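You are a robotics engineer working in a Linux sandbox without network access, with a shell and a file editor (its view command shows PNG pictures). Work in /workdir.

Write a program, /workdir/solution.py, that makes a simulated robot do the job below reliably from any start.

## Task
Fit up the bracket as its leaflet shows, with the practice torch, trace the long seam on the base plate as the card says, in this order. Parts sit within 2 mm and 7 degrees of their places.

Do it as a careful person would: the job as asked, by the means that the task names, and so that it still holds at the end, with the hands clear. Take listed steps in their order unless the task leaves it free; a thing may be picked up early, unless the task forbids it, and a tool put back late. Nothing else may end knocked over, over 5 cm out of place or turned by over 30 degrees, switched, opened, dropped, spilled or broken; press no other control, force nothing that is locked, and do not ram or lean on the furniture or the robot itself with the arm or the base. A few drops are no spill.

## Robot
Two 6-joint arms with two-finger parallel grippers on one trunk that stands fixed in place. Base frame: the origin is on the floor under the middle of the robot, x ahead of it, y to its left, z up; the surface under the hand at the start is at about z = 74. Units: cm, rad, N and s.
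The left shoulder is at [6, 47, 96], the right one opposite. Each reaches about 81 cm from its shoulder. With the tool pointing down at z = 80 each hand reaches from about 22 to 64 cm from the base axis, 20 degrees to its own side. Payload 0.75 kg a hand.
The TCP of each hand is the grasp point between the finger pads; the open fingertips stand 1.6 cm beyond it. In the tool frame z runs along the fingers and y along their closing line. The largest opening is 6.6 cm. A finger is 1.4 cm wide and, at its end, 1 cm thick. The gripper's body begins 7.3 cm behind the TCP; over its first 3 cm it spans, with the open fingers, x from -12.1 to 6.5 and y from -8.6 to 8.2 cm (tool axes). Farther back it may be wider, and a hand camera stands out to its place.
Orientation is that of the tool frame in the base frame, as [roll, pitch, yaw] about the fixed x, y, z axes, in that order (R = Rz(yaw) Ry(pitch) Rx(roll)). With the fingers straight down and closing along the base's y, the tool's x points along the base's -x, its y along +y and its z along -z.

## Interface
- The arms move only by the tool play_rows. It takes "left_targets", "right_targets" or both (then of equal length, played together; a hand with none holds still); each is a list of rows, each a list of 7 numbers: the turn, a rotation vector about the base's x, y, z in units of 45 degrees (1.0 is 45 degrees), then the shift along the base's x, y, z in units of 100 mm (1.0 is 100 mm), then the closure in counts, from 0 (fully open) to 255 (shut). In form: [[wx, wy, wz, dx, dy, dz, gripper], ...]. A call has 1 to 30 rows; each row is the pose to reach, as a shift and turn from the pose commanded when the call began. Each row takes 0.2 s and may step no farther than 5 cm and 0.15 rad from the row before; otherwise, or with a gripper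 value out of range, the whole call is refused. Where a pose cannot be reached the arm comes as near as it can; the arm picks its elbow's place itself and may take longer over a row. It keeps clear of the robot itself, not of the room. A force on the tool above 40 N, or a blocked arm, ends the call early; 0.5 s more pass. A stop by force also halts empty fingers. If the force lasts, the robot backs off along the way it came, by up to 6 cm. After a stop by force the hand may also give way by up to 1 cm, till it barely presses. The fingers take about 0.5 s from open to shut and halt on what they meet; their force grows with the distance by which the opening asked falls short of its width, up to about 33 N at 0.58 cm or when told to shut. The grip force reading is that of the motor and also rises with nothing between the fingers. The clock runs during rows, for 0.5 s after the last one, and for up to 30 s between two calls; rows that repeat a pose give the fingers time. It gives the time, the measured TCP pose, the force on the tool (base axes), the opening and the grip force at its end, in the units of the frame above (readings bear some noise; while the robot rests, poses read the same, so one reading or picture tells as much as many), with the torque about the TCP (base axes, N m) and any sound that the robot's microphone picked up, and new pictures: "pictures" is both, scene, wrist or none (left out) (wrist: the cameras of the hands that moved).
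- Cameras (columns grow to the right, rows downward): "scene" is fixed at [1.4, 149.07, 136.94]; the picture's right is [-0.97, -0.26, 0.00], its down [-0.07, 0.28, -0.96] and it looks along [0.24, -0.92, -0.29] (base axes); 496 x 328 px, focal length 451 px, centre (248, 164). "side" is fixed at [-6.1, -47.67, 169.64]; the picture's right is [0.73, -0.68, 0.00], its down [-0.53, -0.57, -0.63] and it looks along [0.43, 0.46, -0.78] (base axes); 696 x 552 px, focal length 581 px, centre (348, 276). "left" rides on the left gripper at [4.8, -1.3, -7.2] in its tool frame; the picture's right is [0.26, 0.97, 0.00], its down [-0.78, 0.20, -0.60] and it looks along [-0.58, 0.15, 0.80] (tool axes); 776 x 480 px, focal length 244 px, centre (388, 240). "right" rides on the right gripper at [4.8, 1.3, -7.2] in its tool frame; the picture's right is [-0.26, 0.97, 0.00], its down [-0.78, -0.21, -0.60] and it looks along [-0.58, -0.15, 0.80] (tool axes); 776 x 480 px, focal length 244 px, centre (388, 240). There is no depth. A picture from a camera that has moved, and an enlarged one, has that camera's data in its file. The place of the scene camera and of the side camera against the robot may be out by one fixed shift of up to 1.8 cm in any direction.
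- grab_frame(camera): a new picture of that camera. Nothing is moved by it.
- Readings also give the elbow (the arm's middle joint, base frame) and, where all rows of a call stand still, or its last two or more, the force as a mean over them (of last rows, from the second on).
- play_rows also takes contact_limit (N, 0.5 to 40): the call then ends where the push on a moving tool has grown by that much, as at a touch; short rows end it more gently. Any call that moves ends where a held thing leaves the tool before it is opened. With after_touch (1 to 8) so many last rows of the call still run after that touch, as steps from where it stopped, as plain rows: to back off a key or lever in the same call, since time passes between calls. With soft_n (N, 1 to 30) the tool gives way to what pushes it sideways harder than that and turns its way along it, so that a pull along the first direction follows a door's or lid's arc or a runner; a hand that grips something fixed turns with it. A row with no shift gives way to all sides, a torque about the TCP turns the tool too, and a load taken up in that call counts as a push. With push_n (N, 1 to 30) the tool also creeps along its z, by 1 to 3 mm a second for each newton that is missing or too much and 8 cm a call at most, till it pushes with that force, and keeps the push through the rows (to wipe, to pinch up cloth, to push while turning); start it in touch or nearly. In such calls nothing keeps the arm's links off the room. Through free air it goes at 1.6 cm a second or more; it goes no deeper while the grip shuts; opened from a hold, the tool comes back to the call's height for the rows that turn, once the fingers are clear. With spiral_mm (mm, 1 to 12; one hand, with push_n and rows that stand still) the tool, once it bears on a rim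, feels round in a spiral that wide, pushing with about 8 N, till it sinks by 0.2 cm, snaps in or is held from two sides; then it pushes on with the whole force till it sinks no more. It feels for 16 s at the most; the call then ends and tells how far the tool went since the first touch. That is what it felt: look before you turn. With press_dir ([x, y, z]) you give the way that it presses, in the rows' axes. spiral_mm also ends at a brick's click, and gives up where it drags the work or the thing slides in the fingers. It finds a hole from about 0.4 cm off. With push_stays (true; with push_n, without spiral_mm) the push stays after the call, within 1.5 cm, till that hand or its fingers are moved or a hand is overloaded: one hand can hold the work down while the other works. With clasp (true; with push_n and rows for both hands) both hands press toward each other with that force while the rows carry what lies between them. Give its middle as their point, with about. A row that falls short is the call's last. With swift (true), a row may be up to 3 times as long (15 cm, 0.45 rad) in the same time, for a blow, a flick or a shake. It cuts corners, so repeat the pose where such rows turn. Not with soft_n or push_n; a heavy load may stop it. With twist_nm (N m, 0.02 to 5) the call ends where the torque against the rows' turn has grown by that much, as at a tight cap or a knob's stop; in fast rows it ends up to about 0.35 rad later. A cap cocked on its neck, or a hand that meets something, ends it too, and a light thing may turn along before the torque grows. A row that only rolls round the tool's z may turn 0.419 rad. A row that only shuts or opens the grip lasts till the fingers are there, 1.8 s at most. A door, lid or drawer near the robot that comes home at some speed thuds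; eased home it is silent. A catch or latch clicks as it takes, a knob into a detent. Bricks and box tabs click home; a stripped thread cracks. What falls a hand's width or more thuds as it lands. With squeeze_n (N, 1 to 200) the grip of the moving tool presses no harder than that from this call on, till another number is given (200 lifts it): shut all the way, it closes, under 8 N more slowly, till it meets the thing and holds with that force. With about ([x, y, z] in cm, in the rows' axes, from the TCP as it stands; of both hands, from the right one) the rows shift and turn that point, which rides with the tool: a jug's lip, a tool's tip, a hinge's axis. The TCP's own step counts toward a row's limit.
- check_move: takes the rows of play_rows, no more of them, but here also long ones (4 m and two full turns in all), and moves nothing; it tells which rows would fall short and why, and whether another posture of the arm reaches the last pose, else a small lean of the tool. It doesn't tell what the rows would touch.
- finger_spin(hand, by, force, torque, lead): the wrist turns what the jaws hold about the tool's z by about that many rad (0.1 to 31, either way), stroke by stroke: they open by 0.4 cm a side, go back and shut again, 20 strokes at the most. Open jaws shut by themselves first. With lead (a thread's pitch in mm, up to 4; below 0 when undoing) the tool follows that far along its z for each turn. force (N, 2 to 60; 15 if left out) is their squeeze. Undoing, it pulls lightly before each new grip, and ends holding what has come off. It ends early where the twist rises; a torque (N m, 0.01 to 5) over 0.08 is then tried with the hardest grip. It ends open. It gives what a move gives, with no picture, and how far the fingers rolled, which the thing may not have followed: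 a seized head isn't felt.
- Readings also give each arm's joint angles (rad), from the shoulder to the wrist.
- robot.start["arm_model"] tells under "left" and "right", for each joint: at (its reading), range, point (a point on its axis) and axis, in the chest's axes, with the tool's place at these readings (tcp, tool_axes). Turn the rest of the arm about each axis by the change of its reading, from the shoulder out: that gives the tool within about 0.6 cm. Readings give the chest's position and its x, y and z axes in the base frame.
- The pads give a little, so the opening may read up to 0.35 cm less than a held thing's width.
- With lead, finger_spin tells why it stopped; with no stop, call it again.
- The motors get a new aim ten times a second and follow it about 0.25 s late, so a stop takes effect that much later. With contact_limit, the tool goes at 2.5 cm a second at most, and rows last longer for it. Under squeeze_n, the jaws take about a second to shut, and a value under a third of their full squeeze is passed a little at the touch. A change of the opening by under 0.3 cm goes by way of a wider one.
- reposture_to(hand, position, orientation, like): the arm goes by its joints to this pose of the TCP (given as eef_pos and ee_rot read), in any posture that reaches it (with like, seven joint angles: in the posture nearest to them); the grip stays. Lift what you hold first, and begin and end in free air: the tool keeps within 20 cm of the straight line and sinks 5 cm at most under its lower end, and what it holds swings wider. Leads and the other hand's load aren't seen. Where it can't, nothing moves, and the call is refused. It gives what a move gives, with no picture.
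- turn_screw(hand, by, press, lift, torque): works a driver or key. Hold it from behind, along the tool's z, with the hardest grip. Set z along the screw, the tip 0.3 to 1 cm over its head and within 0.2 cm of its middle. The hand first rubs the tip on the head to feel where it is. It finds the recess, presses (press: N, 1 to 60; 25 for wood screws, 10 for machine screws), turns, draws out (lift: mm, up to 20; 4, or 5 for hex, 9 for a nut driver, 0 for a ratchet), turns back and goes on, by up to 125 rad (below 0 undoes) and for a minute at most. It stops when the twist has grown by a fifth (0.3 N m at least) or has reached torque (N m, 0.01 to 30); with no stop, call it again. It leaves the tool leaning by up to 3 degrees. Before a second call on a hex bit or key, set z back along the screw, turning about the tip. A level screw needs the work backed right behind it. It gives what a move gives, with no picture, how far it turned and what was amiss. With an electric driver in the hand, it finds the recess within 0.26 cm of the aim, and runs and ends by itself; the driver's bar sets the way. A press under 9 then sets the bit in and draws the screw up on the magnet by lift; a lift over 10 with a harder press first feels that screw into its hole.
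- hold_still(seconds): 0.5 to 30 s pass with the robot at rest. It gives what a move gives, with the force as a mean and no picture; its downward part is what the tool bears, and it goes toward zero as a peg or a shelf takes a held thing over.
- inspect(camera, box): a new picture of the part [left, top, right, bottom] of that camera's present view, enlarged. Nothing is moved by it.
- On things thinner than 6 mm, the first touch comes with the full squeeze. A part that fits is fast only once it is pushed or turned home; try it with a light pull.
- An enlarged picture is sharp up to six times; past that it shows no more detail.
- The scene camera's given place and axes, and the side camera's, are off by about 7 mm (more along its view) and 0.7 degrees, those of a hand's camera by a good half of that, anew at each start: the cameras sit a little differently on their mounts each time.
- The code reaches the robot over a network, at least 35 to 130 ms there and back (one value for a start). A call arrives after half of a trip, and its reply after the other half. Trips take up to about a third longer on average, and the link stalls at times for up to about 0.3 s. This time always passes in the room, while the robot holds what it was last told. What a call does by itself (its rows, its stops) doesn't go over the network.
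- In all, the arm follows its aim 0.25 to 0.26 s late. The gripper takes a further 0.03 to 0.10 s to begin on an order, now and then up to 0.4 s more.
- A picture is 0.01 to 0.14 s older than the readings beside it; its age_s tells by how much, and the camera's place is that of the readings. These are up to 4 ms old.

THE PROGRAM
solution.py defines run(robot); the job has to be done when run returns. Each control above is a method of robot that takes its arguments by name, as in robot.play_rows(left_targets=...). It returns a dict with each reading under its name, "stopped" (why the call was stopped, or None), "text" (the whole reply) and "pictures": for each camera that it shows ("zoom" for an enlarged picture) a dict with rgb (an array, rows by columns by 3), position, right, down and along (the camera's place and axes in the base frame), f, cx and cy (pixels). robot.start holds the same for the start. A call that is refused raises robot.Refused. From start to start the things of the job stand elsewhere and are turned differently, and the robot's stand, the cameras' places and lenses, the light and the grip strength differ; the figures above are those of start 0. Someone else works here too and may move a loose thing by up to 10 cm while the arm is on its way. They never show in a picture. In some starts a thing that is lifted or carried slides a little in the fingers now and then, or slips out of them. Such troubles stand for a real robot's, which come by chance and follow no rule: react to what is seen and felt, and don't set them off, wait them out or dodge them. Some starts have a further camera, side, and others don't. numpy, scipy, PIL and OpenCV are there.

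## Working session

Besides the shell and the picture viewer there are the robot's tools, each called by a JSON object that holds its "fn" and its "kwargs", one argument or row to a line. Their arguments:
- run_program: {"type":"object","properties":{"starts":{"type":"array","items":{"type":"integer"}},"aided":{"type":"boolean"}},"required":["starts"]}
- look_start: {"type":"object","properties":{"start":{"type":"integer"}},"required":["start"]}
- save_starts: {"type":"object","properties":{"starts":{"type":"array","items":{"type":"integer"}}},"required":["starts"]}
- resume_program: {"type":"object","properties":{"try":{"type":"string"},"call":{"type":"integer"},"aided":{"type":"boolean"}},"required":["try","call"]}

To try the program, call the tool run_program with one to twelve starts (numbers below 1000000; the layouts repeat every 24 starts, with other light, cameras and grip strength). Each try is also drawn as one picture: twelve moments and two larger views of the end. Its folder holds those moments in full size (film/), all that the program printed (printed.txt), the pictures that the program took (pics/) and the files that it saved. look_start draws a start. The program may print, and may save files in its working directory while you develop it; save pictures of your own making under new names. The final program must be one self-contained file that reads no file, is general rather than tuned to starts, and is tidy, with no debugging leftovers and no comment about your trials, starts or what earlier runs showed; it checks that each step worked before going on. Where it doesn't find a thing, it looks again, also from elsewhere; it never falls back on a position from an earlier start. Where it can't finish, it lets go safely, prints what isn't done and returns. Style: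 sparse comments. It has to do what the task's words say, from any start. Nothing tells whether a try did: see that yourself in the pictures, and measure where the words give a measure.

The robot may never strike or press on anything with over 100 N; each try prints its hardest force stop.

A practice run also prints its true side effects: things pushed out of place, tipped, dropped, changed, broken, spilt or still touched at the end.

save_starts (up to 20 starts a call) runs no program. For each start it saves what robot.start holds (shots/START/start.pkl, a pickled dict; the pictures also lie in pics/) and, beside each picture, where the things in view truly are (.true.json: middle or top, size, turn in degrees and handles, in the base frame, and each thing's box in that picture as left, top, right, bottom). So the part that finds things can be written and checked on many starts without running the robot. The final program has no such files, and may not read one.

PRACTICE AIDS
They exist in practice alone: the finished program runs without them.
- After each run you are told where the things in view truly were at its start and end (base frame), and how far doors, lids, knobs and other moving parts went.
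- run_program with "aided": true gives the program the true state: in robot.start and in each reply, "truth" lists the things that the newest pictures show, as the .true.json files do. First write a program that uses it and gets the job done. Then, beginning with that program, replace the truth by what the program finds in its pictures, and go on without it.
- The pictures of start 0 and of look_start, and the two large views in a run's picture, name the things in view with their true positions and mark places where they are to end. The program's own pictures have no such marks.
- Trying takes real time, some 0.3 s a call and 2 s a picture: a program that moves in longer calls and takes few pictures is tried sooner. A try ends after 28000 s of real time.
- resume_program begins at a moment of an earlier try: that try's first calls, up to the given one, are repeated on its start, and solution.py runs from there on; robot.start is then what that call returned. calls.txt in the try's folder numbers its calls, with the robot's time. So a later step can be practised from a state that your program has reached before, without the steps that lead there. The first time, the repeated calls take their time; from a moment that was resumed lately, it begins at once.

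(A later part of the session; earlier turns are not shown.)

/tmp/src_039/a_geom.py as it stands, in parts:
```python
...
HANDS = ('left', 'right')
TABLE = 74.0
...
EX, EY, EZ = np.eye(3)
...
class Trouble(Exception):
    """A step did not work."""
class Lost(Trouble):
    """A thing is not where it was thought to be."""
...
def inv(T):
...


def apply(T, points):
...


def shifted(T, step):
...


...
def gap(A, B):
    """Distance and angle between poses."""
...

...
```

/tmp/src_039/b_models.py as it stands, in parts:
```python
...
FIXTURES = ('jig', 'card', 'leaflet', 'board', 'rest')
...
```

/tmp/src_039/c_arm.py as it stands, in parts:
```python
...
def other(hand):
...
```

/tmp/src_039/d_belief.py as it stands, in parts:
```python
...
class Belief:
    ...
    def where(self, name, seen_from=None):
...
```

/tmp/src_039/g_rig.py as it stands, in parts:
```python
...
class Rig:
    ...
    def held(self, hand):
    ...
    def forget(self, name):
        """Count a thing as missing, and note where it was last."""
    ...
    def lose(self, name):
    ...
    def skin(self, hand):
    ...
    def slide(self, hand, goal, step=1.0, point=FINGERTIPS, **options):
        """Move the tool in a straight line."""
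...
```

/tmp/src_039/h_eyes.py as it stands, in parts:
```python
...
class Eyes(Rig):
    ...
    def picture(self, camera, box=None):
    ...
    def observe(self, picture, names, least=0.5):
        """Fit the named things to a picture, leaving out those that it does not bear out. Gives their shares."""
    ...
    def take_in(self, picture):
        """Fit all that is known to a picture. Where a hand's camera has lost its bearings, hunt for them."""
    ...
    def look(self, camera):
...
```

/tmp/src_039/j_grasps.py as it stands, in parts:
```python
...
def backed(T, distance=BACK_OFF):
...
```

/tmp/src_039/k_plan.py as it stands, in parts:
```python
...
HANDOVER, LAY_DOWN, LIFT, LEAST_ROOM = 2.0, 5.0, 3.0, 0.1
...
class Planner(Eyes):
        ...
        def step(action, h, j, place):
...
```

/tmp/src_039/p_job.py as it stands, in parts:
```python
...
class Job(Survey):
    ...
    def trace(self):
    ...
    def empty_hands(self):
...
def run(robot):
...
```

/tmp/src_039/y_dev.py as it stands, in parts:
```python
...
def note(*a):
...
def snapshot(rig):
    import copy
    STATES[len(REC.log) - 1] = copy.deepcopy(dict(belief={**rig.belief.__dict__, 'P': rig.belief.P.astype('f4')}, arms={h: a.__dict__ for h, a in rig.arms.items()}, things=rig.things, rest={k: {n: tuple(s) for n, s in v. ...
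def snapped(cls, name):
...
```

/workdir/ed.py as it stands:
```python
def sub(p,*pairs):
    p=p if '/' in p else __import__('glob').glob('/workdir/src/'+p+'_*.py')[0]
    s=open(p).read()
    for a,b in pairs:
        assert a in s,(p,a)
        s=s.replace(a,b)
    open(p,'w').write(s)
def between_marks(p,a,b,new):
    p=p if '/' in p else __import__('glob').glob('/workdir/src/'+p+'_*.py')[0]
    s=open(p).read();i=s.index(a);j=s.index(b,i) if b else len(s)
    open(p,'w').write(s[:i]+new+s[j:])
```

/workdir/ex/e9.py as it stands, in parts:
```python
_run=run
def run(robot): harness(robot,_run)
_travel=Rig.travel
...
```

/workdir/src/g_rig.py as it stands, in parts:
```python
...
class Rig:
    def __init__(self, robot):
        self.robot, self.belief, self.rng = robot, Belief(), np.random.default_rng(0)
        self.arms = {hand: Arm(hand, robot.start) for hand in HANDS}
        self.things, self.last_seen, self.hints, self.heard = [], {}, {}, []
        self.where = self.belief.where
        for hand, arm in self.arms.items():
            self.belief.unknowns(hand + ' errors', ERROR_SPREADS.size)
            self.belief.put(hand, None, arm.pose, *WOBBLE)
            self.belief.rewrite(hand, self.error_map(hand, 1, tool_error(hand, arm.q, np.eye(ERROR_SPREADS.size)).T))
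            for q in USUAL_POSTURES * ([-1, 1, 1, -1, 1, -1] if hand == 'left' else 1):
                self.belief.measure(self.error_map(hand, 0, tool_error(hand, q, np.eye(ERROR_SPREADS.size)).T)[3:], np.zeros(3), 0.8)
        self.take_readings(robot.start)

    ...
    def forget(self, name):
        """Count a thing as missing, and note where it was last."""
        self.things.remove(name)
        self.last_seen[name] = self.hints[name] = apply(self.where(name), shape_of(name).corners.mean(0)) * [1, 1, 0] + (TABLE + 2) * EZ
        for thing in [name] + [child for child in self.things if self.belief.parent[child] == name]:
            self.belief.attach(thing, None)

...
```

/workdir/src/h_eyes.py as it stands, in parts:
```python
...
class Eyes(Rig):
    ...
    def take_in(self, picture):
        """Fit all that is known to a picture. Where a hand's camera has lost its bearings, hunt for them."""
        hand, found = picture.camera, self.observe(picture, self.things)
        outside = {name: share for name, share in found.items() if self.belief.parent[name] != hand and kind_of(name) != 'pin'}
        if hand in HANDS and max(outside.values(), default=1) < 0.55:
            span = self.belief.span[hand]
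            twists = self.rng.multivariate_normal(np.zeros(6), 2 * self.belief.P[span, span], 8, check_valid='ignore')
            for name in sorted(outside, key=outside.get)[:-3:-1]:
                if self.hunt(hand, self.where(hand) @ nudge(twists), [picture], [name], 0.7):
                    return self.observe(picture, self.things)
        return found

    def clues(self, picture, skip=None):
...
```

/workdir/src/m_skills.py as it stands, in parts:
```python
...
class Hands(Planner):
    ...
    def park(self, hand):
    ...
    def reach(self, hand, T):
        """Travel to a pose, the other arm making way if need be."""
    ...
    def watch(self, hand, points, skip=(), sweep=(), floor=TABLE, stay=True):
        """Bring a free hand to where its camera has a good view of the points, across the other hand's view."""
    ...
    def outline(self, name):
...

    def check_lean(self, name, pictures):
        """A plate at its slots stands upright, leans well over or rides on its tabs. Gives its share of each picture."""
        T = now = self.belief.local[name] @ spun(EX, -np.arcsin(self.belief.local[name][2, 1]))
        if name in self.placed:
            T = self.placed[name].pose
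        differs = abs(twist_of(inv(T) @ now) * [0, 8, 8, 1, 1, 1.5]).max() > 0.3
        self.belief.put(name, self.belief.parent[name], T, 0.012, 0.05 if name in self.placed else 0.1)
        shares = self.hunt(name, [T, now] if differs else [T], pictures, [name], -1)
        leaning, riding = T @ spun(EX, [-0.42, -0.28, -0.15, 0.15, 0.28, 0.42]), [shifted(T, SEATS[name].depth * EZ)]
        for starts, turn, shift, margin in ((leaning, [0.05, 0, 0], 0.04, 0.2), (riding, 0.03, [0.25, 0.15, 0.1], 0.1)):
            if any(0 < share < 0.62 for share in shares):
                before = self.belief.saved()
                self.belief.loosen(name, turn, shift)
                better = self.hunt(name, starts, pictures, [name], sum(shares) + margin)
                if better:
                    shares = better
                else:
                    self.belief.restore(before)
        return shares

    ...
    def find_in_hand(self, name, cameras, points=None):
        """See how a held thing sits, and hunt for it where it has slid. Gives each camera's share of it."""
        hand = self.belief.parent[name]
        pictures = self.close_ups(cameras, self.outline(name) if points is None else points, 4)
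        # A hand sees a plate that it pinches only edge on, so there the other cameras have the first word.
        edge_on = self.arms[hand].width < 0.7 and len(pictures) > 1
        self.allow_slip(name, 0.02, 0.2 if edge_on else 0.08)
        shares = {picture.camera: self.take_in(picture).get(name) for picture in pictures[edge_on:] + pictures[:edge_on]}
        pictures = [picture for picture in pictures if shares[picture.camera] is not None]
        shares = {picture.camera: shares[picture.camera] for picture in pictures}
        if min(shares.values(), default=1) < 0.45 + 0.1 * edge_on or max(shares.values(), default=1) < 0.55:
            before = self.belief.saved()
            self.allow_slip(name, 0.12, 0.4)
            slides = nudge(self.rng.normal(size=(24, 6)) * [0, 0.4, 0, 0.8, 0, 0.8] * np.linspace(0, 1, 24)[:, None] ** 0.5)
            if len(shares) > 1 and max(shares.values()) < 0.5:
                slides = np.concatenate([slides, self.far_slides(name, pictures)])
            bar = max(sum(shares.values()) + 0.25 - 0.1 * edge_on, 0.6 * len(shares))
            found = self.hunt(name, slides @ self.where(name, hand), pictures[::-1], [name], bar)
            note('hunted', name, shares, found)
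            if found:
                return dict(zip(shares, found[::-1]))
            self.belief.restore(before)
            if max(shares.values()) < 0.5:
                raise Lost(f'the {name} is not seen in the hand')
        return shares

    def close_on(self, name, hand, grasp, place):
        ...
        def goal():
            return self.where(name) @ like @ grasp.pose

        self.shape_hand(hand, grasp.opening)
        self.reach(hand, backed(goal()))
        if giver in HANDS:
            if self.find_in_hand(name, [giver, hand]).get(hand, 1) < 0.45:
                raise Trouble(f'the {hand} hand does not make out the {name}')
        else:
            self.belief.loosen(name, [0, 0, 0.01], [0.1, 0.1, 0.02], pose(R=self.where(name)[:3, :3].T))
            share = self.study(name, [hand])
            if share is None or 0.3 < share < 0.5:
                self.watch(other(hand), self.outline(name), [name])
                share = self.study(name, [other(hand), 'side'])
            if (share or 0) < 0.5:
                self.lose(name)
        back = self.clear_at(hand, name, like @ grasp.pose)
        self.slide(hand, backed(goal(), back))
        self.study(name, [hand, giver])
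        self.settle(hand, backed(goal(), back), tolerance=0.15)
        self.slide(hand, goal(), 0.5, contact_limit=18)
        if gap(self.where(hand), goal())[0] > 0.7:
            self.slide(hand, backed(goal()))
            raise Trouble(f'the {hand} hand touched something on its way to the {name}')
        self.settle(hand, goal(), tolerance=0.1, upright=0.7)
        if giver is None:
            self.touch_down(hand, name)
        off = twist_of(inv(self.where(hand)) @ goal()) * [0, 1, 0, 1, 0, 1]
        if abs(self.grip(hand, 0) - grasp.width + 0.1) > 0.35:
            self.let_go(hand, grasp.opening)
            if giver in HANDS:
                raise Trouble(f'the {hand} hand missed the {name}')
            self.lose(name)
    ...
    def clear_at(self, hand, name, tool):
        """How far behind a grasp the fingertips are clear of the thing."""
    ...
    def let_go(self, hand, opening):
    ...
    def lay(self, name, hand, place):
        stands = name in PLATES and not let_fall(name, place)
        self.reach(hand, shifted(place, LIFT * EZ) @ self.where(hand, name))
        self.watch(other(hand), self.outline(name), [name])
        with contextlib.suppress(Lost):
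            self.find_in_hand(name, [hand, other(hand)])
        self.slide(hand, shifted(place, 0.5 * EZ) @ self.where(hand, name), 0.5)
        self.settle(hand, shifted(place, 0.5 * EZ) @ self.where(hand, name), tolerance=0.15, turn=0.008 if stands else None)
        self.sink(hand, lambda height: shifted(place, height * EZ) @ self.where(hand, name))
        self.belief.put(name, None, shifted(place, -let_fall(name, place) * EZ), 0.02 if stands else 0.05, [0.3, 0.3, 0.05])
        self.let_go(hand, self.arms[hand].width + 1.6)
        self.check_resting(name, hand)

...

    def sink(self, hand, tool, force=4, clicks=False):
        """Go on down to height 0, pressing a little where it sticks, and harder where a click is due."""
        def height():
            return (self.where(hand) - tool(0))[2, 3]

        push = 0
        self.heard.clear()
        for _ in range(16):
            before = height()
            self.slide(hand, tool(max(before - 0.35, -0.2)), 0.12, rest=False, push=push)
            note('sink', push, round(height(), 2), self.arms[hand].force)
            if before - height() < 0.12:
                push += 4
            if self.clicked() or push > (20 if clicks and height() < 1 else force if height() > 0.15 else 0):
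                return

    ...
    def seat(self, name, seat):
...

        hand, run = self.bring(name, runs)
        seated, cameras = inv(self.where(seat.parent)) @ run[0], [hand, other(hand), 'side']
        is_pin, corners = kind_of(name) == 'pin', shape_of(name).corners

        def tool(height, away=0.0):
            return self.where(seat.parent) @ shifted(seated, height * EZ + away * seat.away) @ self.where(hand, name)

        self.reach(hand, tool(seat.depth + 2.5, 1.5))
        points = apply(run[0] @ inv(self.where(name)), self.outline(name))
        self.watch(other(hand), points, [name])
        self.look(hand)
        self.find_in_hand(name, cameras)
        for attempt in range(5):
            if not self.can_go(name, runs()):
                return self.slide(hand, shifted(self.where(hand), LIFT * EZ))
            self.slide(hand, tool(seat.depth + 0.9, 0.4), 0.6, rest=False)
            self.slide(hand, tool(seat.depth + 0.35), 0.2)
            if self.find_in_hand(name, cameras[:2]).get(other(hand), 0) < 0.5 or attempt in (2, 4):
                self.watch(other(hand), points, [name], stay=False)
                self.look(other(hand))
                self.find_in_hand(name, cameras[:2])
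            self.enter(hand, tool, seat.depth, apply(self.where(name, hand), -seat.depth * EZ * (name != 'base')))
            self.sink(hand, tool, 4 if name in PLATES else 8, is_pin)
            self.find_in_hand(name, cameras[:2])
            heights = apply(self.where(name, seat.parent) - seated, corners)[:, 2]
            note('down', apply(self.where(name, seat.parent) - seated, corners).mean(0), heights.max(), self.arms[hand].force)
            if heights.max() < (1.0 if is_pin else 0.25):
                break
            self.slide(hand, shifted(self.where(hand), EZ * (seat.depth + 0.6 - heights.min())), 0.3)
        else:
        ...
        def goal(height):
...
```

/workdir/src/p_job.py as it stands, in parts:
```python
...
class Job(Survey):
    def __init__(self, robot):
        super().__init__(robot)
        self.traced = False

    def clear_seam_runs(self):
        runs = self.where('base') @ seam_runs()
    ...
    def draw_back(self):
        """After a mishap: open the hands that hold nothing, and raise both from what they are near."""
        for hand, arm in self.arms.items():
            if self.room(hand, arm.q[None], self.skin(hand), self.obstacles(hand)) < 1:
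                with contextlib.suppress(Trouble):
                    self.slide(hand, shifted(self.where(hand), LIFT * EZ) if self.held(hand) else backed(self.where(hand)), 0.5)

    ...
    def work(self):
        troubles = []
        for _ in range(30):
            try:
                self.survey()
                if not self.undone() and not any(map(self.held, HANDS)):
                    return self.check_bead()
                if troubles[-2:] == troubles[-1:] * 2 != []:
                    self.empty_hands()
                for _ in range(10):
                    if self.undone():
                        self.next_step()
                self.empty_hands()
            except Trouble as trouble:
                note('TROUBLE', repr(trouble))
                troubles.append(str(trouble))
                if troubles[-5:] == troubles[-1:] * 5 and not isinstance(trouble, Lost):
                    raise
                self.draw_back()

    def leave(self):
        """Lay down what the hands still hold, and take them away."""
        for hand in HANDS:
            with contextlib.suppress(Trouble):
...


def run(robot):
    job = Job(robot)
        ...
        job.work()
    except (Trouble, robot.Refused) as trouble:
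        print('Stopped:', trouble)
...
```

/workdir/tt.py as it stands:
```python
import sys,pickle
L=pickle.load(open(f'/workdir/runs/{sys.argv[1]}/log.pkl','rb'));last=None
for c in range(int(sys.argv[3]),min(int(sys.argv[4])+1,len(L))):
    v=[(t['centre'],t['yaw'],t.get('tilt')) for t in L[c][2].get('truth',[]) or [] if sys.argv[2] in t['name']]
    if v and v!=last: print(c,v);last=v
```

```bash
cd /workdir; cat > /tmp/e1.py <<'P'
import sys;sys.path.insert(0,'/workdir')
from ed import *
sub('m',
("""        shares = {picture.camera: self.take_in(picture).get(name) for picture in pictures[edge_on:] + pictures[:edge_on]}
""","""        in_turn = sorted(pictures, key=lambda picture: edge_on and picture.camera == hand)
        shares = {picture.camera: self.take_in(picture).get(name) for picture in in_turn}
"""),
("""            return self.where(name) @ like @ grasp.pose

""","""            return self.where(name) @ like @ grasp.pose

        def approach(back, step, **options):
            self.slide(hand, backed(goal(), back), step, **options)
            if gap(self.where(hand), backed(goal(), back))[0] > 0.7:
                self.slide(hand, backed(goal()))
                raise Trouble(f'the {hand} hand touched something on its way to the {name}')

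"""),
("""                self.lose(name)
        back = self.clear_at(hand, name, like @ grasp.pose)
        self.slide(hand, backed(goal(), back))
""","""                self.lose(name)
            self.check_others()
        back = self.clear_at(hand, name, like @ grasp.pose)
        approach(back, 1.0)
"""),
("""        self.slide(hand, goal(), 0.5, contact_limit=18)
        if gap(self.where(hand), goal())[0] > 0.7:
            self.slide(hand, backed(goal()))
            raise Trouble(f'the {hand} hand touched something on its way to the {name}')
""","""        approach(0, 0.5, contact_limit=18)
"""),
("""            self.find_in_hand(name, [hand, other(hand)])
        self.slide(hand, shifted(place, 0.5""","""            self.find_in_hand(name, [hand, other(hand)])
        self.check_others()
        self.slide(hand, shifted(place, 0.5"""),
("""    def check_lean(self""",'''    def check_others(self):
        """Call for a look round where a loose part did not show in its place: once, unless it proves to have moved."""
        for name in self.things:
            if name not in (*FIXTURES, *self.queried) and self.belief.parent[name] in (None, 'board') and self.shown.get(name, 1) < 0.22:
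                self.queried.add(name)
                raise Lost(f'the {name} may have been moved')

    def check_lean(self'''),
("""        self.reach(hand, tool(seat.depth + 2.5, 1.5))
        points = apply(run[0] @ inv(self.where(name)), self.outline(name))
""","""        def make_out(anew=False):
            if self.find_in_hand(name, cameras[:2]).get(other(hand), 0) < 0.5 or anew:
                self.watch(other(hand), points, [name], stay=False)
                self.look(other(hand))
                self.find_in_hand(name, cameras[:2])

        self.reach(hand, tool(seat.depth + 2.5, 1.5))
        points = apply(run[0] @ inv(self.where(name)), self.outline(name))
"""),
("""            if self.find_in_hand(name, cameras[:2]).get(other(hand), 0) < 0.5 or attempt in (2, 4):
                self.watch(other(hand), points, [name], stay=False)
                self.look(other(hand))
                self.find_in_hand(name, cameras[:2])
""","""            make_out(attempt in (2, 4))
"""),
("""is_pin)
            self.find_in_hand(name, cameras[:2])
""","""is_pin)
            make_out()
"""),
("""        self.seat_dummy""","") if 0 else ("def sink(","def sink("))
sub('g',("""        self.things, self.last_seen, self.hints, self.heard = [], {}, {}, []
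""","""        self.things, self.last_seen, self.hints, self.heard = [], {}, {}, []
        self.shown, self.queried = {}, set()
"""),
("""        self.things.remove(name)
""","""        self.things.remove(name)
        self.queried.discard(name)
        self.shown.pop(name, None)
"""))
sub('h',("""                    return self.observe(picture, self.things)
        return found
""","""                    found = self.observe(picture, self.things)
                    break
        if max(found.values(), default=0) > 0.7:
            self.shown.update(found)
        return found
"""))
P
python3 /tmp/e1.py; grep -n "def backed" -A3 src/*.py; python3 - <<'P'
import glob,re
from collections import Counter
C=Counter()
for d in sorted(glob.glob('/workdir/runs/03[459]*')):
    L=open(d+'/trace.txt').readlines();step=None
    for i,l in enumerate(L):
        m=re.match(r'\[(\d+)\] (\w+) ?(.*)',l)
        if m and m[2]=='STEP': step=m[3]
        if m and m[2]=='down':
            s=[re.findall(r'(pin \d|'+step+r'):([\d.]+)',k) for k in L[i-2:i] if ' see ' in k]
            C[step[:3],'n']+=1
            if len(s)==2 and (not s[1] or min(float(b) for a,b in s[1])<0.5): C[step[:3],'low']+=1
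print(sorted(C.items()))
P
```

```text
src/j_grasps.py:85:def backed(T, distance=BACK_OFF):
src/j_grasps.py-86-    return T @ pose(-distance * EZ)
src/j_grasps.py-87-
src/j_grasps.py-88-
[(('bas', 'n'), 22), (('end', 'n'), 22), (('gus', 'low'), 1), (('gus', 'n'), 36), (('pin', 'n'), 46), (('web', 'n'), 26)]
```

```bash
cd /workdir; cat > /tmp/e1.py <<'P'
import sys;sys.path.insert(0,'/workdir')
from ed import *
sub('p',("            except Trouble as trouble:\n                note('TROUBLE'","            except self.mishaps as trouble:\n                note('TROUBLE'"),
("        self.traced = False\n\n    def clear_seam","        self.traced, self.mishaps = False, (Trouble, robot.Refused)\n\n    def clear_seam"),
("    except (Trouble, robot.Refused) as trouble:","    except job.mishaps as trouble:"),
("with contextlib.suppress(Trouble):\n                    self.slide(hand, shifted(self.where(hand), LIFT","with contextlib.suppress(*self.mishaps):\n                    self.slide(hand, shifted(self.where(hand), LIFT"),
('"""After a mishap: open the hands that hold nothing, and raise both from what they are near."""','"""After a mishap: take both hands back from what they are near."""'))
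between_marks('p',"    def leave(self)","def run(robot)",'''    def set_down(self, hand):
        """Lower what a hand holds onto whatever is under it, and let go."""
        name, drop = self.held(hand), apply(self.where(hand), self.skin(hand))[:, 2].min() - TABLE
        self.slide(hand, shifted(self.where(hand), -drop * EZ), 0.5, contact_limit=12)
        self.forget(name)
        self.let_go(hand, self.arms[hand].width + 1.6)

    def leave(self):
        """Lay down what the hands still hold, and take them away."""
        with contextlib.suppress(*self.mishaps):
            self.empty_hands()
        for hand in HANDS:
            with contextlib.suppress(*self.mishaps):
                if self.held(hand):
                    self.set_down(hand)
                self.park(hand)


''')
P
python3 /tmp/e1.py; cat ex/e7.py ex/e9.py mk.py; grep -n "def grip" -A22 src/g_rig.py; python3 mk.py ex/e7.py
```

```text
_init=Job.__init__
def init(self,robot):
    _init(self,robot)
    if robot.start['left_eef_pos'][1]>40: self.lenses.pop('side',0)
Job.__init__=init
_run=run
def run(robot): harness(robot,_run)
_run=run
def run(robot): harness(robot,_run)
_travel=Rig.travel
DROPPED=[];DICE=np.random.default_rng()
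def travel(self,hand,goal):
    name=self.held(hand)
    if name and name not in DROPPED and DICE.uniform()<{'pin':0.25,'base':0.25,'torch':0.3}.get(kind_of(name),0.7):
        path=self.route(hand,goal);k=int(DICE.integers(5,15))
        if path is not None and len(path)>k+2:
            DROPPED.append(name);arm=self.arms[hand]
            self.play(hand,path[:k],rest=False);note('DROP',name,self.where(name)[:3,3])
            arm.closure=int(max(0,255*(1-(arm.width+1.5)/6.6)));self.play(hand,path[k:k+2]);self.grip(hand,0);self.check_hold(hand)
    return _travel(self,hand,goal)
Rig.travel=travel
TN={'base':'base plate','web':'web plate','gusset':'small gusset','end':'end plate','pin':'red lock pin','torch':'practice torch'}
def told(name):
    return [(t['centre'],t.get('yaw'),t.get('tilt')) for t in REC.truth or [] if t['name']==TN.get(kind_of(name))]
_adopt=Survey.adopt
def adopt(self,name,*a,**k):
    r=_adopt(self,name,*a,**k)
    if name in PARTS and name in self.taken:
        c=shape_of(name).corners
        note('ADOPT',name,name in self.things and apply(self.where(name),(c.min(0)+c.max(0))/2),told(name))
    return r
Survey.adopt=adopt
import sys,glob,re
src=''.join(open(f).read() for f in sorted(glob.glob('/workdir/src/[a-w]_*.py')))
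if len(sys.argv)>1: src+=open('/workdir/src/y_dev.py').read()+''.join('\n'+open(f).read() for f in sys.argv[1:])
else: src=re.sub(r'(?m)^ *note\(.*\n','',src)
compile(src,'solution.py','exec');open('/workdir/solution.py','w').write(src);print(src.count('\n'),'lines')
218:    def grip(self, hand, opening, **options):
219-        """Open or shut the fingers, a little at a time."""
220-        arm = self.arms[hand]
221-        start = min(arm.width + 0.4 * (opening > arm.width), MOST_OPEN)
222-        widths = np.linspace(start, min(opening, MOST_OPEN), int(abs(opening - start) / 0.8) + 3)[1:]
223-        rows = [[0, 0, 0, 0, 0, 0, round(255 * (1 - width / MOST_OPEN))] for width in np.r_[widths, widths[-1]]]
224-        arm.closure = rows[-1][-1]
225-        reply = self.robot.play_rows(**{hand + '_targets': rows}, **options)
226-        self.take_readings(reply)
227-        return self.arms[hand].width
228-
229-    def steps(self, hand, a, b):
230-        shift, turn = gap(*tool_at(hand, [a, b]))
231-        return np.linspace(a, b, int(max(shift / 2.2, turn / 0.085, abs(a - b).max() / 0.085)) + 2)[1:]
232-
233-    def route(self, hand, goal, berth=3.0):
234-        """A path of joint readings that keeps clear of everything, slows near things and keeps a load over the bench, or None."""
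235-        start, skin, obstacles = self.arms[hand].q, self.skin(hand), self.obstacles(hand)
236-        ends = self.true_pose(hand, np.array([start, goal]))
237-        end_room = self.room(hand, np.array([start, goal]), skin, obstacles, berth)
238-
239-        def clear(path):
240-            tools = self.true_pose(hand, path)[:, None, :3, 3]
2674 lines
```

{"fn": "run_program", "kwargs": {
  "starts": [115,122,123,124,125,126],
  "aided": true
}}

```text
start 115: the program crashed; ended at 1898 s after 837 calls; force stops 0; side effects: none; picture: runs/040_start115/film.png
truly, at the start (base frame, cm): base plate middle [39.4, -16.7, 74.9], turned -176.0 degrees; web plate middle [60.0, 15.0, 77.9], turned -84.0 degrees; small gusset middle [49.3, 17.1, 77.5], turned 6.0 degrees; end plate middle [50.4, 10.8, 78.2], turned 6.0 degrees; red lock pin middle [65.7, 14.9, 74.9], turned -83.0 degrees; red lock pin middle [30.9, -23.9, 76.2], turned 176.0 degrees; practice torch middle [32.3, -49.7, 75.5], turned 143.0 degrees; teal mailer left inner wall middle [38.6, -63.4, 74.1], turned to -0.0 degrees (shut 90.0, open 0.0); teal mailer left wall top middle [38.6, -66.5, 74.1], turned to -0.0 degrees (shut 90.0, open 0.0); torch run card middle [74.8, -41.7, 87.3], turned -84.0 degrees; teal mailer left outer wall middle [38.6, -69.7, 74.1], turned to -0.0 degrees (shut 90.0, open 0.0); teal mailer left back ear middle [46.5, -70.8, 74.1], turned to 0.0 degrees (shut 90.0, open 0.0); teal mailer left front ear middle [30.7, -70.8, 74.1], turned to -0.0 degrees (shut 90.0, open 0.0)
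truly, at the end (base frame, cm): base plate middle [51.6, -13.9, 77.1], turned -90.0 degrees; web plate middle [53.2, -13.5, 80.1], turned -90.0 degrees; small gusset middle [51.0, -8.2, 79.7], turned 0.0 degrees; end plate middle [51.6, -21.0, 80.4], turned 0.0 degrees; red lock pin middle [51.6, -4.3, 77.6], turned -3.0 degrees; red lock pin middle [51.6, -23.7, 77.7], turned 173.0 degrees; practice torch middle [32.5, -49.8, 75.5], turned 144.0 degrees; teal mailer left inner wall middle [38.6, -63.4, 74.1], turned to -0.0 degrees (shut 90.0, open 0.0)
truly, parts that move: teal mailer left inner wall turns from 90 (shut) to 0 (open) degrees: -0 at the start, -0 to -0 on the way, -0 at the end; teal mailer left wall top turns from 90 (shut) to 0 (open) degrees: -0 at the start, -0 to -0 on the way, -0 at the end; teal mailer left outer wall turns from 90 (shut) to 0 (open) degrees: -0 at the start, -0 to -0 on the way, -0 at the end; teal mailer left back ear turns from 90 (shut) to 0 (open) degrees: 0 at the start, 0 to 0 on the way, 0 at the end; teal mailer left front ear turns from 90 (shut) to 0 (open) degrees: -0 at the start, -0 to -0 on the way, -0 at the end; teal mailer left lid wing turns from 90 (shut) to 0 (open) degrees: 0 at the start, 0 to 0 on the way, 0 at the end; teal mailer front wall turns from 90 (shut) to 0 (open) degrees: 0 at the start, 0 to 0 on the way, 0 at the end; teal mailer back wall turns from 90 (shut) to 0 (open) degrees: -0 at the start, -0 to -0 on the way, -0 at the end
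Traceback (most recent call last):
  File "solution.py", line 2674, in run
    def run(robot): harness(robot,_run)
                    ~~~~~~~^^^^^^^^^^^^
  File "solution.py", line 2609, in harness
    pickle.dump(STATES, open('states.pkl', 'wb'))
    ~~~~~~~~~~~^^^^^^^^^^^^^^^^^^^^^^^^^^^^^^^^^^
_pickle.PicklingError: Can't pickle <class '<run_path>.Trouble'>: import of module '<run_path>' failed

start 122: the program crashed; ended at 1054 s after 533 calls; force stops 0; side effects: none; picture: runs/040_start122/film.png
truly, at the start (base frame, cm): base plate middle [33.0, 23.1, 76.7], turned -90.0 degrees; web plate middle [54.5, 23.1, 77.9], turned -90.0 degrees; small gusset middle [44.0, 26.3, 77.5], turned 0.0 degrees; end plate middle [44.5, 19.9, 78.2], turned 0.0 degrees; red lock pin middle [49.3, 7.0, 74.9], turned 0.0 degrees; red lock pin middle [58.7, -10.6, 76.2], turned 36.0 degrees; practice torch middle [40.4, -11.6, 76.1], turned 72.0 degrees; cream parts board middle [42.5, 23.1, 75.7], turned -90.0 degrees
truly, at the end (base frame, cm): base plate middle [51.6, -8.9, 77.1], turned -90.0 degrees; web plate middle [53.2, -8.6, 80.1], turned -90.0 degrees; small gusset middle [51.0, -3.2, 79.7], turned 0.0 degrees; end plate middle [51.6, -16.1, 80.4], turned 0.0 degrees; red lock pin middle [51.6, -18.7, 77.6], turned 36.0 degrees; red lock pin middle [51.6, 0.7, 77.6], turned 100.0 degrees; practice torch middle [36.0, -8.1, 75.5], turned 0.0 degrees; cream parts board middle [42.5, 23.1, 75.7], turned -90.0 degrees; teal mailer left inner wall middle [38.6, -58.4, 74.1], turned to -0.0 degrees (shut 90.0, open 0.0); teal mailer left wall top middle [38.6, -61.5, 74.1], turned to -0.0 degrees (shut 90.0, open 0.0); teal mailer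 left outer wall middle [38.6, -64.7, 74.1], turned to -0.0 degrees (shut 90.0, open 0.0); teal mailer left front ear middle [30.7, -65.8, 74.1], turned to -0.0 degrees (shut 90.0, open 0.0)
truly, parts that move: teal mailer left inner wall turns from 90 (shut) to 0 (open) degrees: -0 at the start, -0 to -0 on the way, -0 at the end; teal mailer left wall top turns from 90 (shut) to 0 (open) degrees: -0 at the start, -0 to -0 on the way, -0 at the end; teal mailer left outer wall turns from 90 (shut) to 0 (open) degrees: -0 at the start, -0 to -0 on the way, -0 at the end; teal mailer left front ear turns from 90 (shut) to 0 (open) degrees: -0 at the start, -0 to -0 on the way, -0 at the end; teal mailer left lid wing turns from 90 (shut) to 0 (open) degrees: 0 at the start, 0 to 0 on the way, 0 at the end
Traceback (most recent call last):
  File "solution.py", line 2674, in run
    def run(robot): harness(robot,_run)
                    ~~~~~~~^^^^^^^^^^^^
  File "solution.py", line 2609, in harness
    pickle.dump(STATES, open('states.pkl', 'wb'))
    ~~~~~~~~~~~^^^^^^^^^^^^^^^^^^^^^^^^^^^^^^^^^^
_pickle.PicklingError: Can't pickle <class '<run_path>.Trouble'>: import of module '<run_path>' failed

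start 123: the program crashed; ended at 872 s after 463 calls; force stops 0; side effects: none; picture: runs/040_start123/film.png
truly, at the start (base frame, cm): base plate middle [35.7, 23.4, 76.7], turned -81.0 degrees; web plate middle [56.9, 26.7, 77.9], turned -81.0 degrees; small gusset middle [46.1, 28.2, 77.5], turned 9.0 degrees; end plate middle [47.5, 22.0, 78.2], turned 9.0 degrees; red lock pin middle [56.0, 15.4, 77.4], turned -164.0 degrees; red lock pin middle [27.4, -0.6, 76.2], turned -39.0 degrees; practice torch middle [42.5, -39.1, 75.5], turned -165.0 degrees; cream parts board middle [45.1, 24.8, 75.7], turned -81.0 degrees; torch run card middle [69.3, -27.1, 87.3], turned -73.0 degrees; leaflet middle [76.0, 18.1, 87.3], turned -94.0 degrees; teal mailer left inner wall middle [33.6, -53.4, 74.1], turned to -0.0 degrees (shut 90.0, open 0.0); teal mailer left wall top middle [33.6, -56.5, 74.1], turned to -0.0 degrees (shut 90.0, open 0.0)
truly, at the end (base frame, cm): base plate middle [46.6, -4.1, 77.1], turned -90.0 degrees; web plate middle [48.3, -3.6, 80.1], turned -90.0 degrees; small gusset middle [46.1, 1.7, 79.7], turned 0.0 degrees; end plate middle [46.6, -11.1, 80.4], turned 0.0 degrees; red lock pin middle [46.6, 5.7, 77.6], turned 164.0 degrees; red lock pin middle [46.6, -13.7, 77.6], turned -54.0 degrees; practice torch middle [29.5, 7.6, 75.5], turned 1.0 degrees; teal mailer left inner wall middle [33.6, -53.4, 74.1], turned to -0.0 degrees (shut 90.0, open 0.0); teal mailer left wall top middle [33.6, -56.5, 74.1], turned to -0.0 degrees (shut 90.0, open 0.0); cream parts board middle [45.1, 24.8, 75.7], turned -81.0 degrees; teal mailer left outer wall middle [33.6, -59.7, 74.1], turned to -0.0 degrees (shut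 90.0, open 0.0); teal mailer left back ear middle [41.5, -60.8, 74.1], turned to 0.0 degrees (shut 90.0, open 0.0); teal mailer left front ear middle [25.7, -60.8, 74.1], turned to -0.0 degrees (shut 90.0, open 0.0)
truly, parts that move: teal mailer left inner wall turns from 90 (shut) to 0 (open) degrees: -0 at the start, -0 to -0 on the way, -0 at the end; teal mailer left wall top turns from 90 (shut) to 0 (open) degrees: -0 at the start, -0 to -0 on the way, -0 at the end; teal mailer left outer wall turns from 90 (shut) to 0 (open) degrees: -0 at the start, -0 to -0 on the way, -0 at the end; teal mailer left back ear turns from 90 (shut) to 0 (open) degrees: 0 at the start, 0 to 0 on the way, 0 at the end; teal mailer left lid wing turns from 90 (shut) to 0 (open) degrees: 0 at the start, 0 to 0 on the way, 0 at the end; teal mailer lid turns from 90 (shut) to 0 (open) degrees: -0 at the start, -0 to -0 on the way, -0 at the end; teal mailer tuck flap turns from 90 (shut) to 0 (open) degrees: -0 at the start, -0 to -0 on the way, -0 at the end; teal mailer back wall turns from 90 (shut) to 0 (open) degrees: -0 at the start, -0 to -0 on the way, -0 at the end
Traceback (most recent call last):
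  File "solution.py", line 2674, in run
    def run(robot): harness(robot,_run)
                    ~~~~~~~^^^^^^^^^^^^
  File "solution.py", line 2609, in harness
    pickle.dump(STATES, open('states.pkl', 'wb'))
    ~~~~~~~~~~~^^^^^^^^^^^^^^^^^^^^^^^^^^^^^^^^^^
_pickle.PicklingError: Can't pickle <class '<run_path>.Trouble'>: import of module '<run_path>' failed

start 124: the program crashed; ended at 897 s after 460 calls; force stops 0; side effects: none; picture: runs/040_start124/film.png
truly, at the start (base frame, cm): base plate middle [32.5, 2.2, 76.7], turned -82.0 degrees; web plate middle [53.8, 5.3, 77.9], turned -82.0 degrees; small gusset middle [43.0, 7.0, 77.5], turned 8.0 degrees; end plate middle [44.3, 0.7, 78.2], turned 8.0 degrees; red lock pin middle [50.7, -18.6, 77.2], turned 140.0 degrees; red lock pin middle [42.4, -25.3, 76.2], turned 131.0 degrees; practice torch middle [46.8, -39.9, 75.5], turned -88.0 degrees; cream parts board middle [41.9, 3.6, 75.7], turned -82.0 degrees; torch run card middle [71.1, -53.4, 87.3], turned -90.0 degrees
truly, at the end (base frame, cm): base plate middle [51.6, -23.9, 77.1], turned -90.0 degrees; web plate middle [53.3, -23.5, 80.1], turned -90.0 degrees; small gusset middle [51.0, -18.2, 79.7], turned -1.0 degrees; end plate middle [51.6, -31.0, 80.4], turned 0.0 degrees; red lock pin middle [51.6, -33.7, 77.7], turned -112.0 degrees; red lock pin middle [51.6, -14.3, 77.6], turned -125.0 degrees; practice torch middle [46.8, -39.9, 75.5], turned -88.0 degrees
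truly, parts that move: teal mailer left inner wall turns from 90 (shut) to 0 (open) degrees: -0 at the start, -0 to -0 on the way, -0 at the end; teal mailer left wall top turns from 90 (shut) to 0 (open) degrees: -0 at the start, -0 to -0 on the way, -0 at the end; teal mailer left outer wall turns from 90 (shut) to 0 (open) degrees: -0 at the start, -0 to -0 on the way, -0 at the end; teal mailer left back ear turns from 90 (shut) to 0 (open) degrees: 0 at the start, 0 to 0 on the way, 0 at the end; teal mailer left lid wing turns from 90 (shut) to 0 (open) degrees: 0 at the start, 0 to 0 on the way, 0 at the end; teal mailer left front ear turns from 90 (shut) to 0 (open) degrees: -0 at the start, -0 to -0 on the way, -0 at the end
Traceback (most recent call last):
  File "solution.py", line 2674, in run
    def run(robot): harness(robot,_run)
                    ~~~~~~~^^^^^^^^^^^^
  File "solution.py", line 2609, in harness
    pickle.dump(STATES, open('states.pkl', 'wb'))
    ~~~~~~~~~~~^^^^^^^^^^^^^^^^^^^^^^^^^^^^^^^^^^
_pickle.PicklingError: Can't pickle <class '<run_path>.Trouble'>: import of module '<run_path>' failed

start 125: the program crashed; ended at 1033 s after 524 calls; force stops 0; side effects: none; picture: runs/040_start125/film.png
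truly, at the start (base frame, cm): base plate middle [37.1, -11.8, 74.8], turned -137.0 degrees; web plate middle [56.8, 14.0, 77.9], turned -92.0 degrees; small gusset middle [46.5, 17.6, 77.5], turned -2.0 degrees; end plate middle [46.7, 11.2, 78.2], turned -2.0 degrees; red lock pin middle [51.6, 29.1, 76.2], turned 76.0 degrees; red lock pin middle [54.9, -19.2, 77.2], turned 72.0 degrees; practice torch middle [37.8, -22.6, 75.8], turned 121.0 degrees; cream parts board middle [44.9, 14.4, 75.7], turned -92.0 degrees
truly, at the end (base frame, cm): base plate middle [51.6, -14.0, 77.1], turned -90.0 degrees; web plate middle [53.2, -13.6, 80.1], turned -90.0 degrees; small gusset middle [51.1, -8.2, 79.7], turned 0.0 degrees; end plate middle [51.6, -21.1, 80.4], turned 0.0 degrees; red lock pin middle [51.6, -4.3, 77.6], turned 130.0 degrees; red lock pin middle [51.6, -23.7, 77.6], turned -35.0 degrees; practice torch middle [34.4, -15.5, 75.5], turned -22.0 degrees; teal mailer left inner wall middle [38.6, -63.4, 74.1], turned to -0.0 degrees (shut 90.0, open 0.0); teal mailer left wall top middle [38.6, -66.5, 74.1], turned to -0.0 degrees (shut 90.0, open 0.0)
truly, parts that move: teal mailer left inner wall turns from 90 (shut) to 0 (open) degrees: -0 at the start, -0 to -0 on the way, -0 at the end; teal mailer left wall top turns from 90 (shut) to 0 (open) degrees: -0 at the start, -0 to -0 on the way, -0 at the end; teal mailer left outer wall turns from 90 (shut) to 0 (open) degrees: -0 at the start, -0 to -0 on the way, -0 at the end; teal mailer left back ear turns from 90 (shut) to 0 (open) degrees: 0 at the start, 0 to 0 on the way, 0 at the end; teal mailer left lid wing turns from 90 (shut) to 0 (open) degrees: 0 at the start, 0 to 0 on the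 way, 0 at the end; teal mailer left front ear turns from 90 (shut) to 0 (open) degrees: -0 at the start, -0 to -0 on the way, -0 at the end; teal mailer back wall turns from 90 (shut) to 0 (open) degrees: -0 at the start, -0 to -0 on the way, -0 at the end; teal mailer lid turns from 90 (shut) to 0 (open) degrees: -0 at the start, -0 to -0 on the way, -0 at the end
Traceback (most recent call last):
  File "solution.py", line 2674, in run
    def run(robot): harness(robot,_run)
                    ~~~~~~~^^^^^^^^^^^^
  File "solution.py", line 2609, in harness
    pickle.dump(STATES, open('states.pkl', 'wb'))
    ~~~~~~~~~~~^^^^^^^^^^^^^^^^^^^^^^^^^^^^^^^^^^
_pickle.PicklingError: Can't pickle <class '<run_path>.Trouble'>: import of module '<run_path>' failed

start 126: the program crashed; ended at 858 s after 446 calls; force stops 0; side effects: none; picture: runs/040_start126/film.png
truly, at the start (base frame, cm): base plate middle [37.0, 12.3, 76.7], turned -99.0 degrees; web plate middle [58.3, 9.0, 77.9], turned -99.0 degrees; small gusset middle [48.4, 13.8, 77.5], turned -9.0 degrees; end plate middle [47.9, 7.4, 78.2], turned -9.0 degrees; red lock pin middle [51.8, -0.1, 77.4], turned 81.0 degrees; red lock pin middle [38.8, -10.8, 76.2], turned -171.0 degrees; practice torch middle [34.1, -26.2, 75.5], turned 138.0 degrees; cream parts board middle [46.4, 10.8, 75.7], turned -99.0 degrees
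truly, at the end (base frame, cm): base plate middle [51.6, -19.0, 77.1], turned -90.0 degrees; web plate middle [53.2, -18.7, 80.1], turned -90.0 degrees; small gusset middle [51.0, -13.2, 79.7], turned 0.0 degrees; end plate middle [51.6, -26.2, 80.4], turned -1.0 degrees; red lock pin middle [51.6, -9.3, 77.7], turned 110.0 degrees; red lock pin middle [51.6, -28.7, 77.7], turned 168.0 degrees; practice torch middle [34.1, -26.3, 75.5], turned 138.0 degrees; torch run card middle [64.9, -49.7, 87.3], turned -106.0 degrees
truly, parts that move: teal mailer left inner wall turns from 90 (shut) to 0 (open) degrees: -0 at the start, -0 to -0 on the way, -0 at the end; teal mailer left wall top turns from 90 (shut) to 0 (open) degrees: -0 at the start, -0 to -0 on the way, -0 at the end
Traceback (most recent call last):
  File "solution.py", line 2674, in run
    def run(robot): harness(robot,_run)
                    ~~~~~~~^^^^^^^^^^^^
  File "solution.py", line 2609, in harness
    pickle.dump(STATES, open('states.pkl', 'wb'))
    ~~~~~~~~~~~^^^^^^^^^^^^^^^^^^^^^^^^^^^^^^^^^^
_pickle.PicklingError: Can't pickle <class '<run_path>.Trouble'>: import of module '<run_path>' failed
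```

```bash
cd /workdir; sed -i "s/'lenses', 'things', 'rng')/'lenses', 'things', 'rng', 'mishaps')/" src/y_dev.py; python3 sm.py 040; cat bead.py | head -30; python3 bead.py 040_start115 040_start122 040_start123 040_start124 040_start125 040_start126
```

```text
start115 misstorch |48 base STOP !64 Lostbase |81 base !85 Lostbase misstorch |113 base shoved !126 Lostbase |141 base STOP !152 Lostbase |168 base STOP slid passL STOP !187 Lostbase |204 base !207 Lostbase |222 base !225 Lostbase |240 base shoved !259 Lostbase |277 base passL passR |359 pin 0 snap |399 pin 1 !405 Lostpin 1 misspin1 !465 Troublenot found: pin 1 misspin1 |493 pin 1 passR snap |593 web |636 gusset passR |699 end passR |764 seam tip0.38 bead1.0/1.0 cpu511
start122 |49 base passR |134 pin 0 snap |179 pin 1 passR snap |252 web |298 gusset |320 gusset layR |379 end passR |437 seam tip0.43 bead1.0/1.0 cpu228
start123 misspin1 |56 base |95 pin 0 snap |139 pin 1 snap |183 web |244 gusset |286 end passR |347 seam tip0.33 passL bead1.0/1.0 cpu204
start124 |39 base |118 pin 0 snap |166 pin 1 snap |213 web passR |282 gusset slid |326 end |373 seam tip0.43 bead1.0/1.0 cpu201
start125 missbase |63 base |167 pin 0 snap |211 pin 0 snap |256 web passR |315 gusset passR |376 end |421 seam tip0.39 bead1.0/1.0 cpu272
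start126 |48 base passR |102 pin 0 snap |144 pin 1 snap |189 web passR |255 gusset passR |316 end |359 seam slid tip0.29 bead1.0/1.0 cpu178
import sys
from dv import *
for run in sys.argv[1:]:
    r=restore(run+'$',10**6); L=r.log; S=pickle.load(open(f'runs/{run}/states.pkl','rb'))
    xs=np.arange(-5.5,6.9,0.1);out=[]
    for i in range(len(L)-1,max(len(L)-110,0),-1):
        n,kw,rep=L[i]
        if n!='inspect' or i+1 not in S: continue
        s=S[i+1] if L[i+1][0] in('inspect','grab_frame') else S.get(i)
        if s is None: continue
        r.belief.__dict__.update(s['belief']);r.belief.P=r.belief.P.astype(float);r.things=s['things']
        for h in HANDS: r.arms[h].__dict__.update(s['arms'][h])
        if 'base' not in r.things: continue
        P=logged_picture(r,i);T=r.where('base',P.camera+' camera')
        pts=apply(T,np.c_[xs,0*xs+1.2,0*xs+0.45]);vis=P.shows(pts)
        for n,b in r.screens(P.camera): vis&=~hidden(pts,*b)
        if vis.mean()<0.9 or P.f/pts[:,2].mean()<15: continue
        y=cv2.remap(tint_of(P.blurred(1),YELLOW),P.pixels(pts)[None].astype('f4'),None,cv2.INTER_LINEAR)[0]
        on=xs[y>0.5]
        if len(on): out.append(f"{i}:{on[0]:.1f}..{on[-1]:.1f} gaps {int(round((on[-1]-on[0])*10))+1-len(on)}")
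        if len(out)==2: break
    print(run,out)
Traceback (most recent call last):
  File "/workdir/bead.py", line 4, in <module>
    r=restore(run+'$',10**6); L=r.log; S=pickle.load(open(f'runs/{run}/states.pkl','rb'))
  File "/workdir/dv.py", line 16, in restore
    d=glob.glob(f'/workdir/runs/{run}*'.replace('$*',''))[0];L=pickle.load(open(d+'/log.pkl','rb'));S=pickle.load(open(d+'/states.pkl','rb'))
                                                                                                      ~~~~~~~~~~~^^^^^^^^^^^^^^^^^^^^^^^^^^^^
EOFError: Ran out of input
```

```bash
cd /workdir; ./tq.sh 040_start115 48 278 base | grep -v " travel\| trial\|^.*search\| fine\|watch\| see .*base:0.[789]" | cut -c1-120 | head -120; python3 tt.py 040_start115 base 48 280 | awk '{printf "%s; ", $0}' | tr -d '[]()' | cut -c1-2500
```

```text
[48] missing [] []
[48] STEP base
[48] plan base 3.9 pick right w5.8 c2.4 z[-0.26 0. -0.97] p[0.32 0. 1.19] (1.5s)
[49] grip right 6.6 -> 6.61 F[ 0.1 0.4 -1. ]
[53] slide right miss [-0.12 -0.11 -0. ] F[ 0.3 1.1 -0.4]
[55] slide right miss [-0.03 -0.19 -0.02] F[-1.8 -1.7 -0.4]
[57] slide right miss [ 0.03 -0.1 0.02] F[-0.4 -1. -0.5]
[58] grip right 0.0 -> 5.77 F[-1.5 -1.8 0.3]
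[59] slide right miss [0.22 0.19 0.3 ] F[-0.3 0.5 -5.4]
[62] hunt base ['base'] [0.89 0.85] [ 0.26 -0. -0.97]
[62] plan base 1.2 finish right w5.8 cinf z[-0.26 -0. -0.97] p[0.34 0.01 0.83]
[64] STOP stopped in row 23 (right hand): the held thing left the tool; the commanded pose is now the measured one
[64] TROUBLE Lost('the base is not where it was')
[66] grip right 6.6 -> 6.59 F[0.2 0.3 0.2]
[77] see left x2.5 base:0.11/0.00
[77] see right x3.2 base:0.11/0.00
[77] see left x2.5 base:0.08/0.00
[77] see right x3.2 base:0.12/0.00
[77] see left x2.5 base:0.11/0.00
[77] see right x3.2 base:0.10/0.00
[77] see left x2.5 base:0.07/0.00
[77] see right x3.2 base:0.13/0.00
[79] see left x4.0 base:0.26/0.00
[79] see right x3.6 base:0.24/0.00
[81] see right x3.7 base:0.61/0.34
[81] see left x3.9 base:0.55/1.73
[81] see right x3.7 base:0.68/1.33
[81] missing [] []
[81] STEP base
[81] plan base inf finish left w5.8 c4.3 z[0.87 0. 0.5 ] p[-0.31 0. -1.22]
[81] shove base right [ 0. 0. 0.02 6.62 -1.72 0. ] 15.011455792796315 17.660393565065256
[82] grip right 1.2 -> 1.22 F[ 0.6 0.8 -0.2]
[85] TROUBLE Lost('the base is not where it was')
[87] grip right 6.6 -> 6.57 F[ 0.6 1.1 -1.1]
[99] see left x2.2 base:0.20/0.00
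[99] see right x3.2 base:0.11/0.00
[99] see left x2.2 base:0.14/0.00
[99] see right x3.2 base:0.11/0.00
[99] see left x2.2 base:0.20/0.00
[99] see right x3.2 base:0.11/0.00
[99] see left x2.2 base:0.14/0.00
[99] see right x3.2 base:0.11/0.00
[101] see left x3.1 base:0.24/0.00
[101] see right x3.6 base:0.25/0.00
[103] see right x3.7 base:0.58/1.18
[103] see right x3.7 base:0.64/1.26
[103] see left x3.1 base:0.64/1.21
[103] see right x3.7 base:0.55/1.27
[103] see right x3.7 base:0.63/0.38
[103] missing [] ['torch']
[107] missing [] ['torch']
[113] missing [] []
[113] STEP base
[113] plan base inf finish left w5.8 c4.3 z[0.87 0. 0.5 ] p[-0.31 0. -1.22]
[113] shove base right [ 0. 0. -0.15 6.87 -0.97 0. ] 15.791581649781218 18.685897034848733
[114] grip right 1.2 -> 1.21 F[ 0.7 0.7 -0.3]
[118] see right x1.7 base:0.56/0.05
[121] slide right miss [-0.03 -0.19 -0.03] F[-1.9 -2.2 -1.2]
[123] shoved [-0.3 0.11 -0.29] [-0.7 1.3 -1.3] [ 57.26 -10.58 76.21]
[124] slide right miss [0.21 0.19 0.18] F[ 0.4 0.8 -0.5]
[126] see right x1.7 base:0.29/0.08
[126] see left x3.4 base:0.15/0.12
[126] TROUBLE Lost('the base is not where it was')
[128] grip right 6.6 -> 6.6 F[ 0. -0.2 -1.4]
[137] see left x2.5 base:0.11/0.00
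[137] see right x3.2 base:0.11/0.00
[137] see left x2.5 base:0.08/0.00
[137] see right x3.2 base:0.12/0.00
[137] see left x2.5 base:0.12/0.00
[137] see right x3.2 base:0.11/0.00
[137] see left x2.5 base:0.08/0.00
[137] see right x3.2 base:0.13/0.00
[139] see left x4.0 base:0.24/0.00
[139] see right x3.6 base:0.22/0.00
[141] see right x4.0 base:0.60/0.30
[141] see right x4.0 base:0.62/0.10
[141] missing [] []
[141] STEP base
[141] plan base 32.9 pick right w5.8 c3.2 z[ 0.71 0. -0.71] p[1.3 0. 0.82] (7.2s)
[142] grip right 6.6 -> 6.6 F[-0.1 0.1 0.5]
[146] slide right miss [ 0.14 -0.1 0.21] F[ 1.7 1.8 -0.5]
[149] slide right miss [0.04 0.01 0.09] F[-2. -2.5 -0.4]
[150] slide right miss [0.07 0.08 0.21] F[ 2. 0. -0.6]
[151] grip right 0.0 -> 5.79 F[ 1.5 0.6 -0.2]
[152] STOP stopped in row 9 (right hand): the held thing left the tool; the commanded pose is now the measured one
[152] TROUBLE Lost('the base is not where it was')
[154] grip right 6.6 -> 6.63 F[-2.9 -3.2 -0.2]
[164] see left x2.5 base:0.11/0.00
[164] see right x3.2 base:0.10/0.00
[164] see left x2.5 base:0.09/0.00
[164] see right x3.2 base:0.12/0.00
[164] see left x2.5 base:0.11/0.00
[164] see right x3.2 base:0.11/0.00
[164] see left x2.5 base:0.08/0.00
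[164] see right x3.2 base:0.13/0.00
[166] see left x4.0 base:0.21/0.00
[166] see right x3.6 base:0.22/0.00
[168] missing [] []
[168] STEP base
[168] plan base 30.9 pick right w5.8 c3.2 z[ 0.71 0. -0.71] p[1.3 0. 0.82] (6.9s)
[169] grip right 6.6 -> 6.63 F[-0.2 0.5 -0.8]
[173] slide right miss [-0.1 0.07 -0.04] F[ 0.6 0.6 -0.2]
[175] STOP stopped in row 7 (right hand): the force on the tool changed by as much as was asked; the commanded pose now 
[175] slide right miss [-0.37 -0.01 0.41] F[-7.3 -6.1 7.6]
[182] grip right 0.0 -> 5.81 F[-1.2 -1.3 -0.4]
[183] slide right miss [-0.21 -0.25 -0.44] F[ 2.8 3.8 -7.3]
[184] see right x1.0 base:0.20/0.00
[184] hunt base ['base'] [0.85] [ 0.42 0. -0.91]
[184] hunted base {'right': 0.19} [0.85]
[186] hunt base ['base'] [0.84 0.77] [ 0.42 -0. -0.91]
[186] plan base 9.0 pass left w0.6 c2.9 z[0.71 0.71 0. ] p[-2.17 -2.17 0. ] (5.8s)
[187] STOP stopped in row 19 (right hand): the held thing left the tool; the commanded pose is now the measured one
[187] TROUBLE Lost('the base is not where it was')
[189] grip right 6.6 -> 6.61 F[-5.1 -5.2 -0.2]
[200] see left x2.5 base:0.11/0.00
[200] see right x3.2 base:0.11/0.00
[200] see left x2.5 base:0.08/0.00
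[200] see right x3.2 base:0.11/0.00
[200] see left x2.5 base:0.11/0.00
[200] see right x3.2 base:0.11/0.00
48 39.4, -16.7, 74.9, -176.0, 3; 59 39.6, -16.5, 78.2, -176.0, 4; 63 45.9, 0.2, 95.1, 101.0, 47; 64 51.3, -8.3, 76.2, 0.0, 19; 122 53.9, -8.7, 75.6, -2.0, 5; 123 56.8, -9.1, 75.5, -3.0, 6; 151 56.8, -9.0, 75.5, -3.0, 6; 152 56.6, -9.0, 75.5, 1.0, 6; 153 56.6, -9.0, 75.5, 0.0, 5; 182 56.5, -9.1, 75.5, 0.0, 5; 183 56.3, -9.5, 77.6, 0.0, 12; 185 56.3, -9.5, 77.7, 0.0, 12; 187 55.1, -18.2, 75.5, -15.0, 4; 247 55.6, -18.3, 75.5, -12.0, 4; 248 56.7, -18.5, 75.5, -8.0, 5; 249 56.8, -18.5, 75.5, -8.0, 7; 
```

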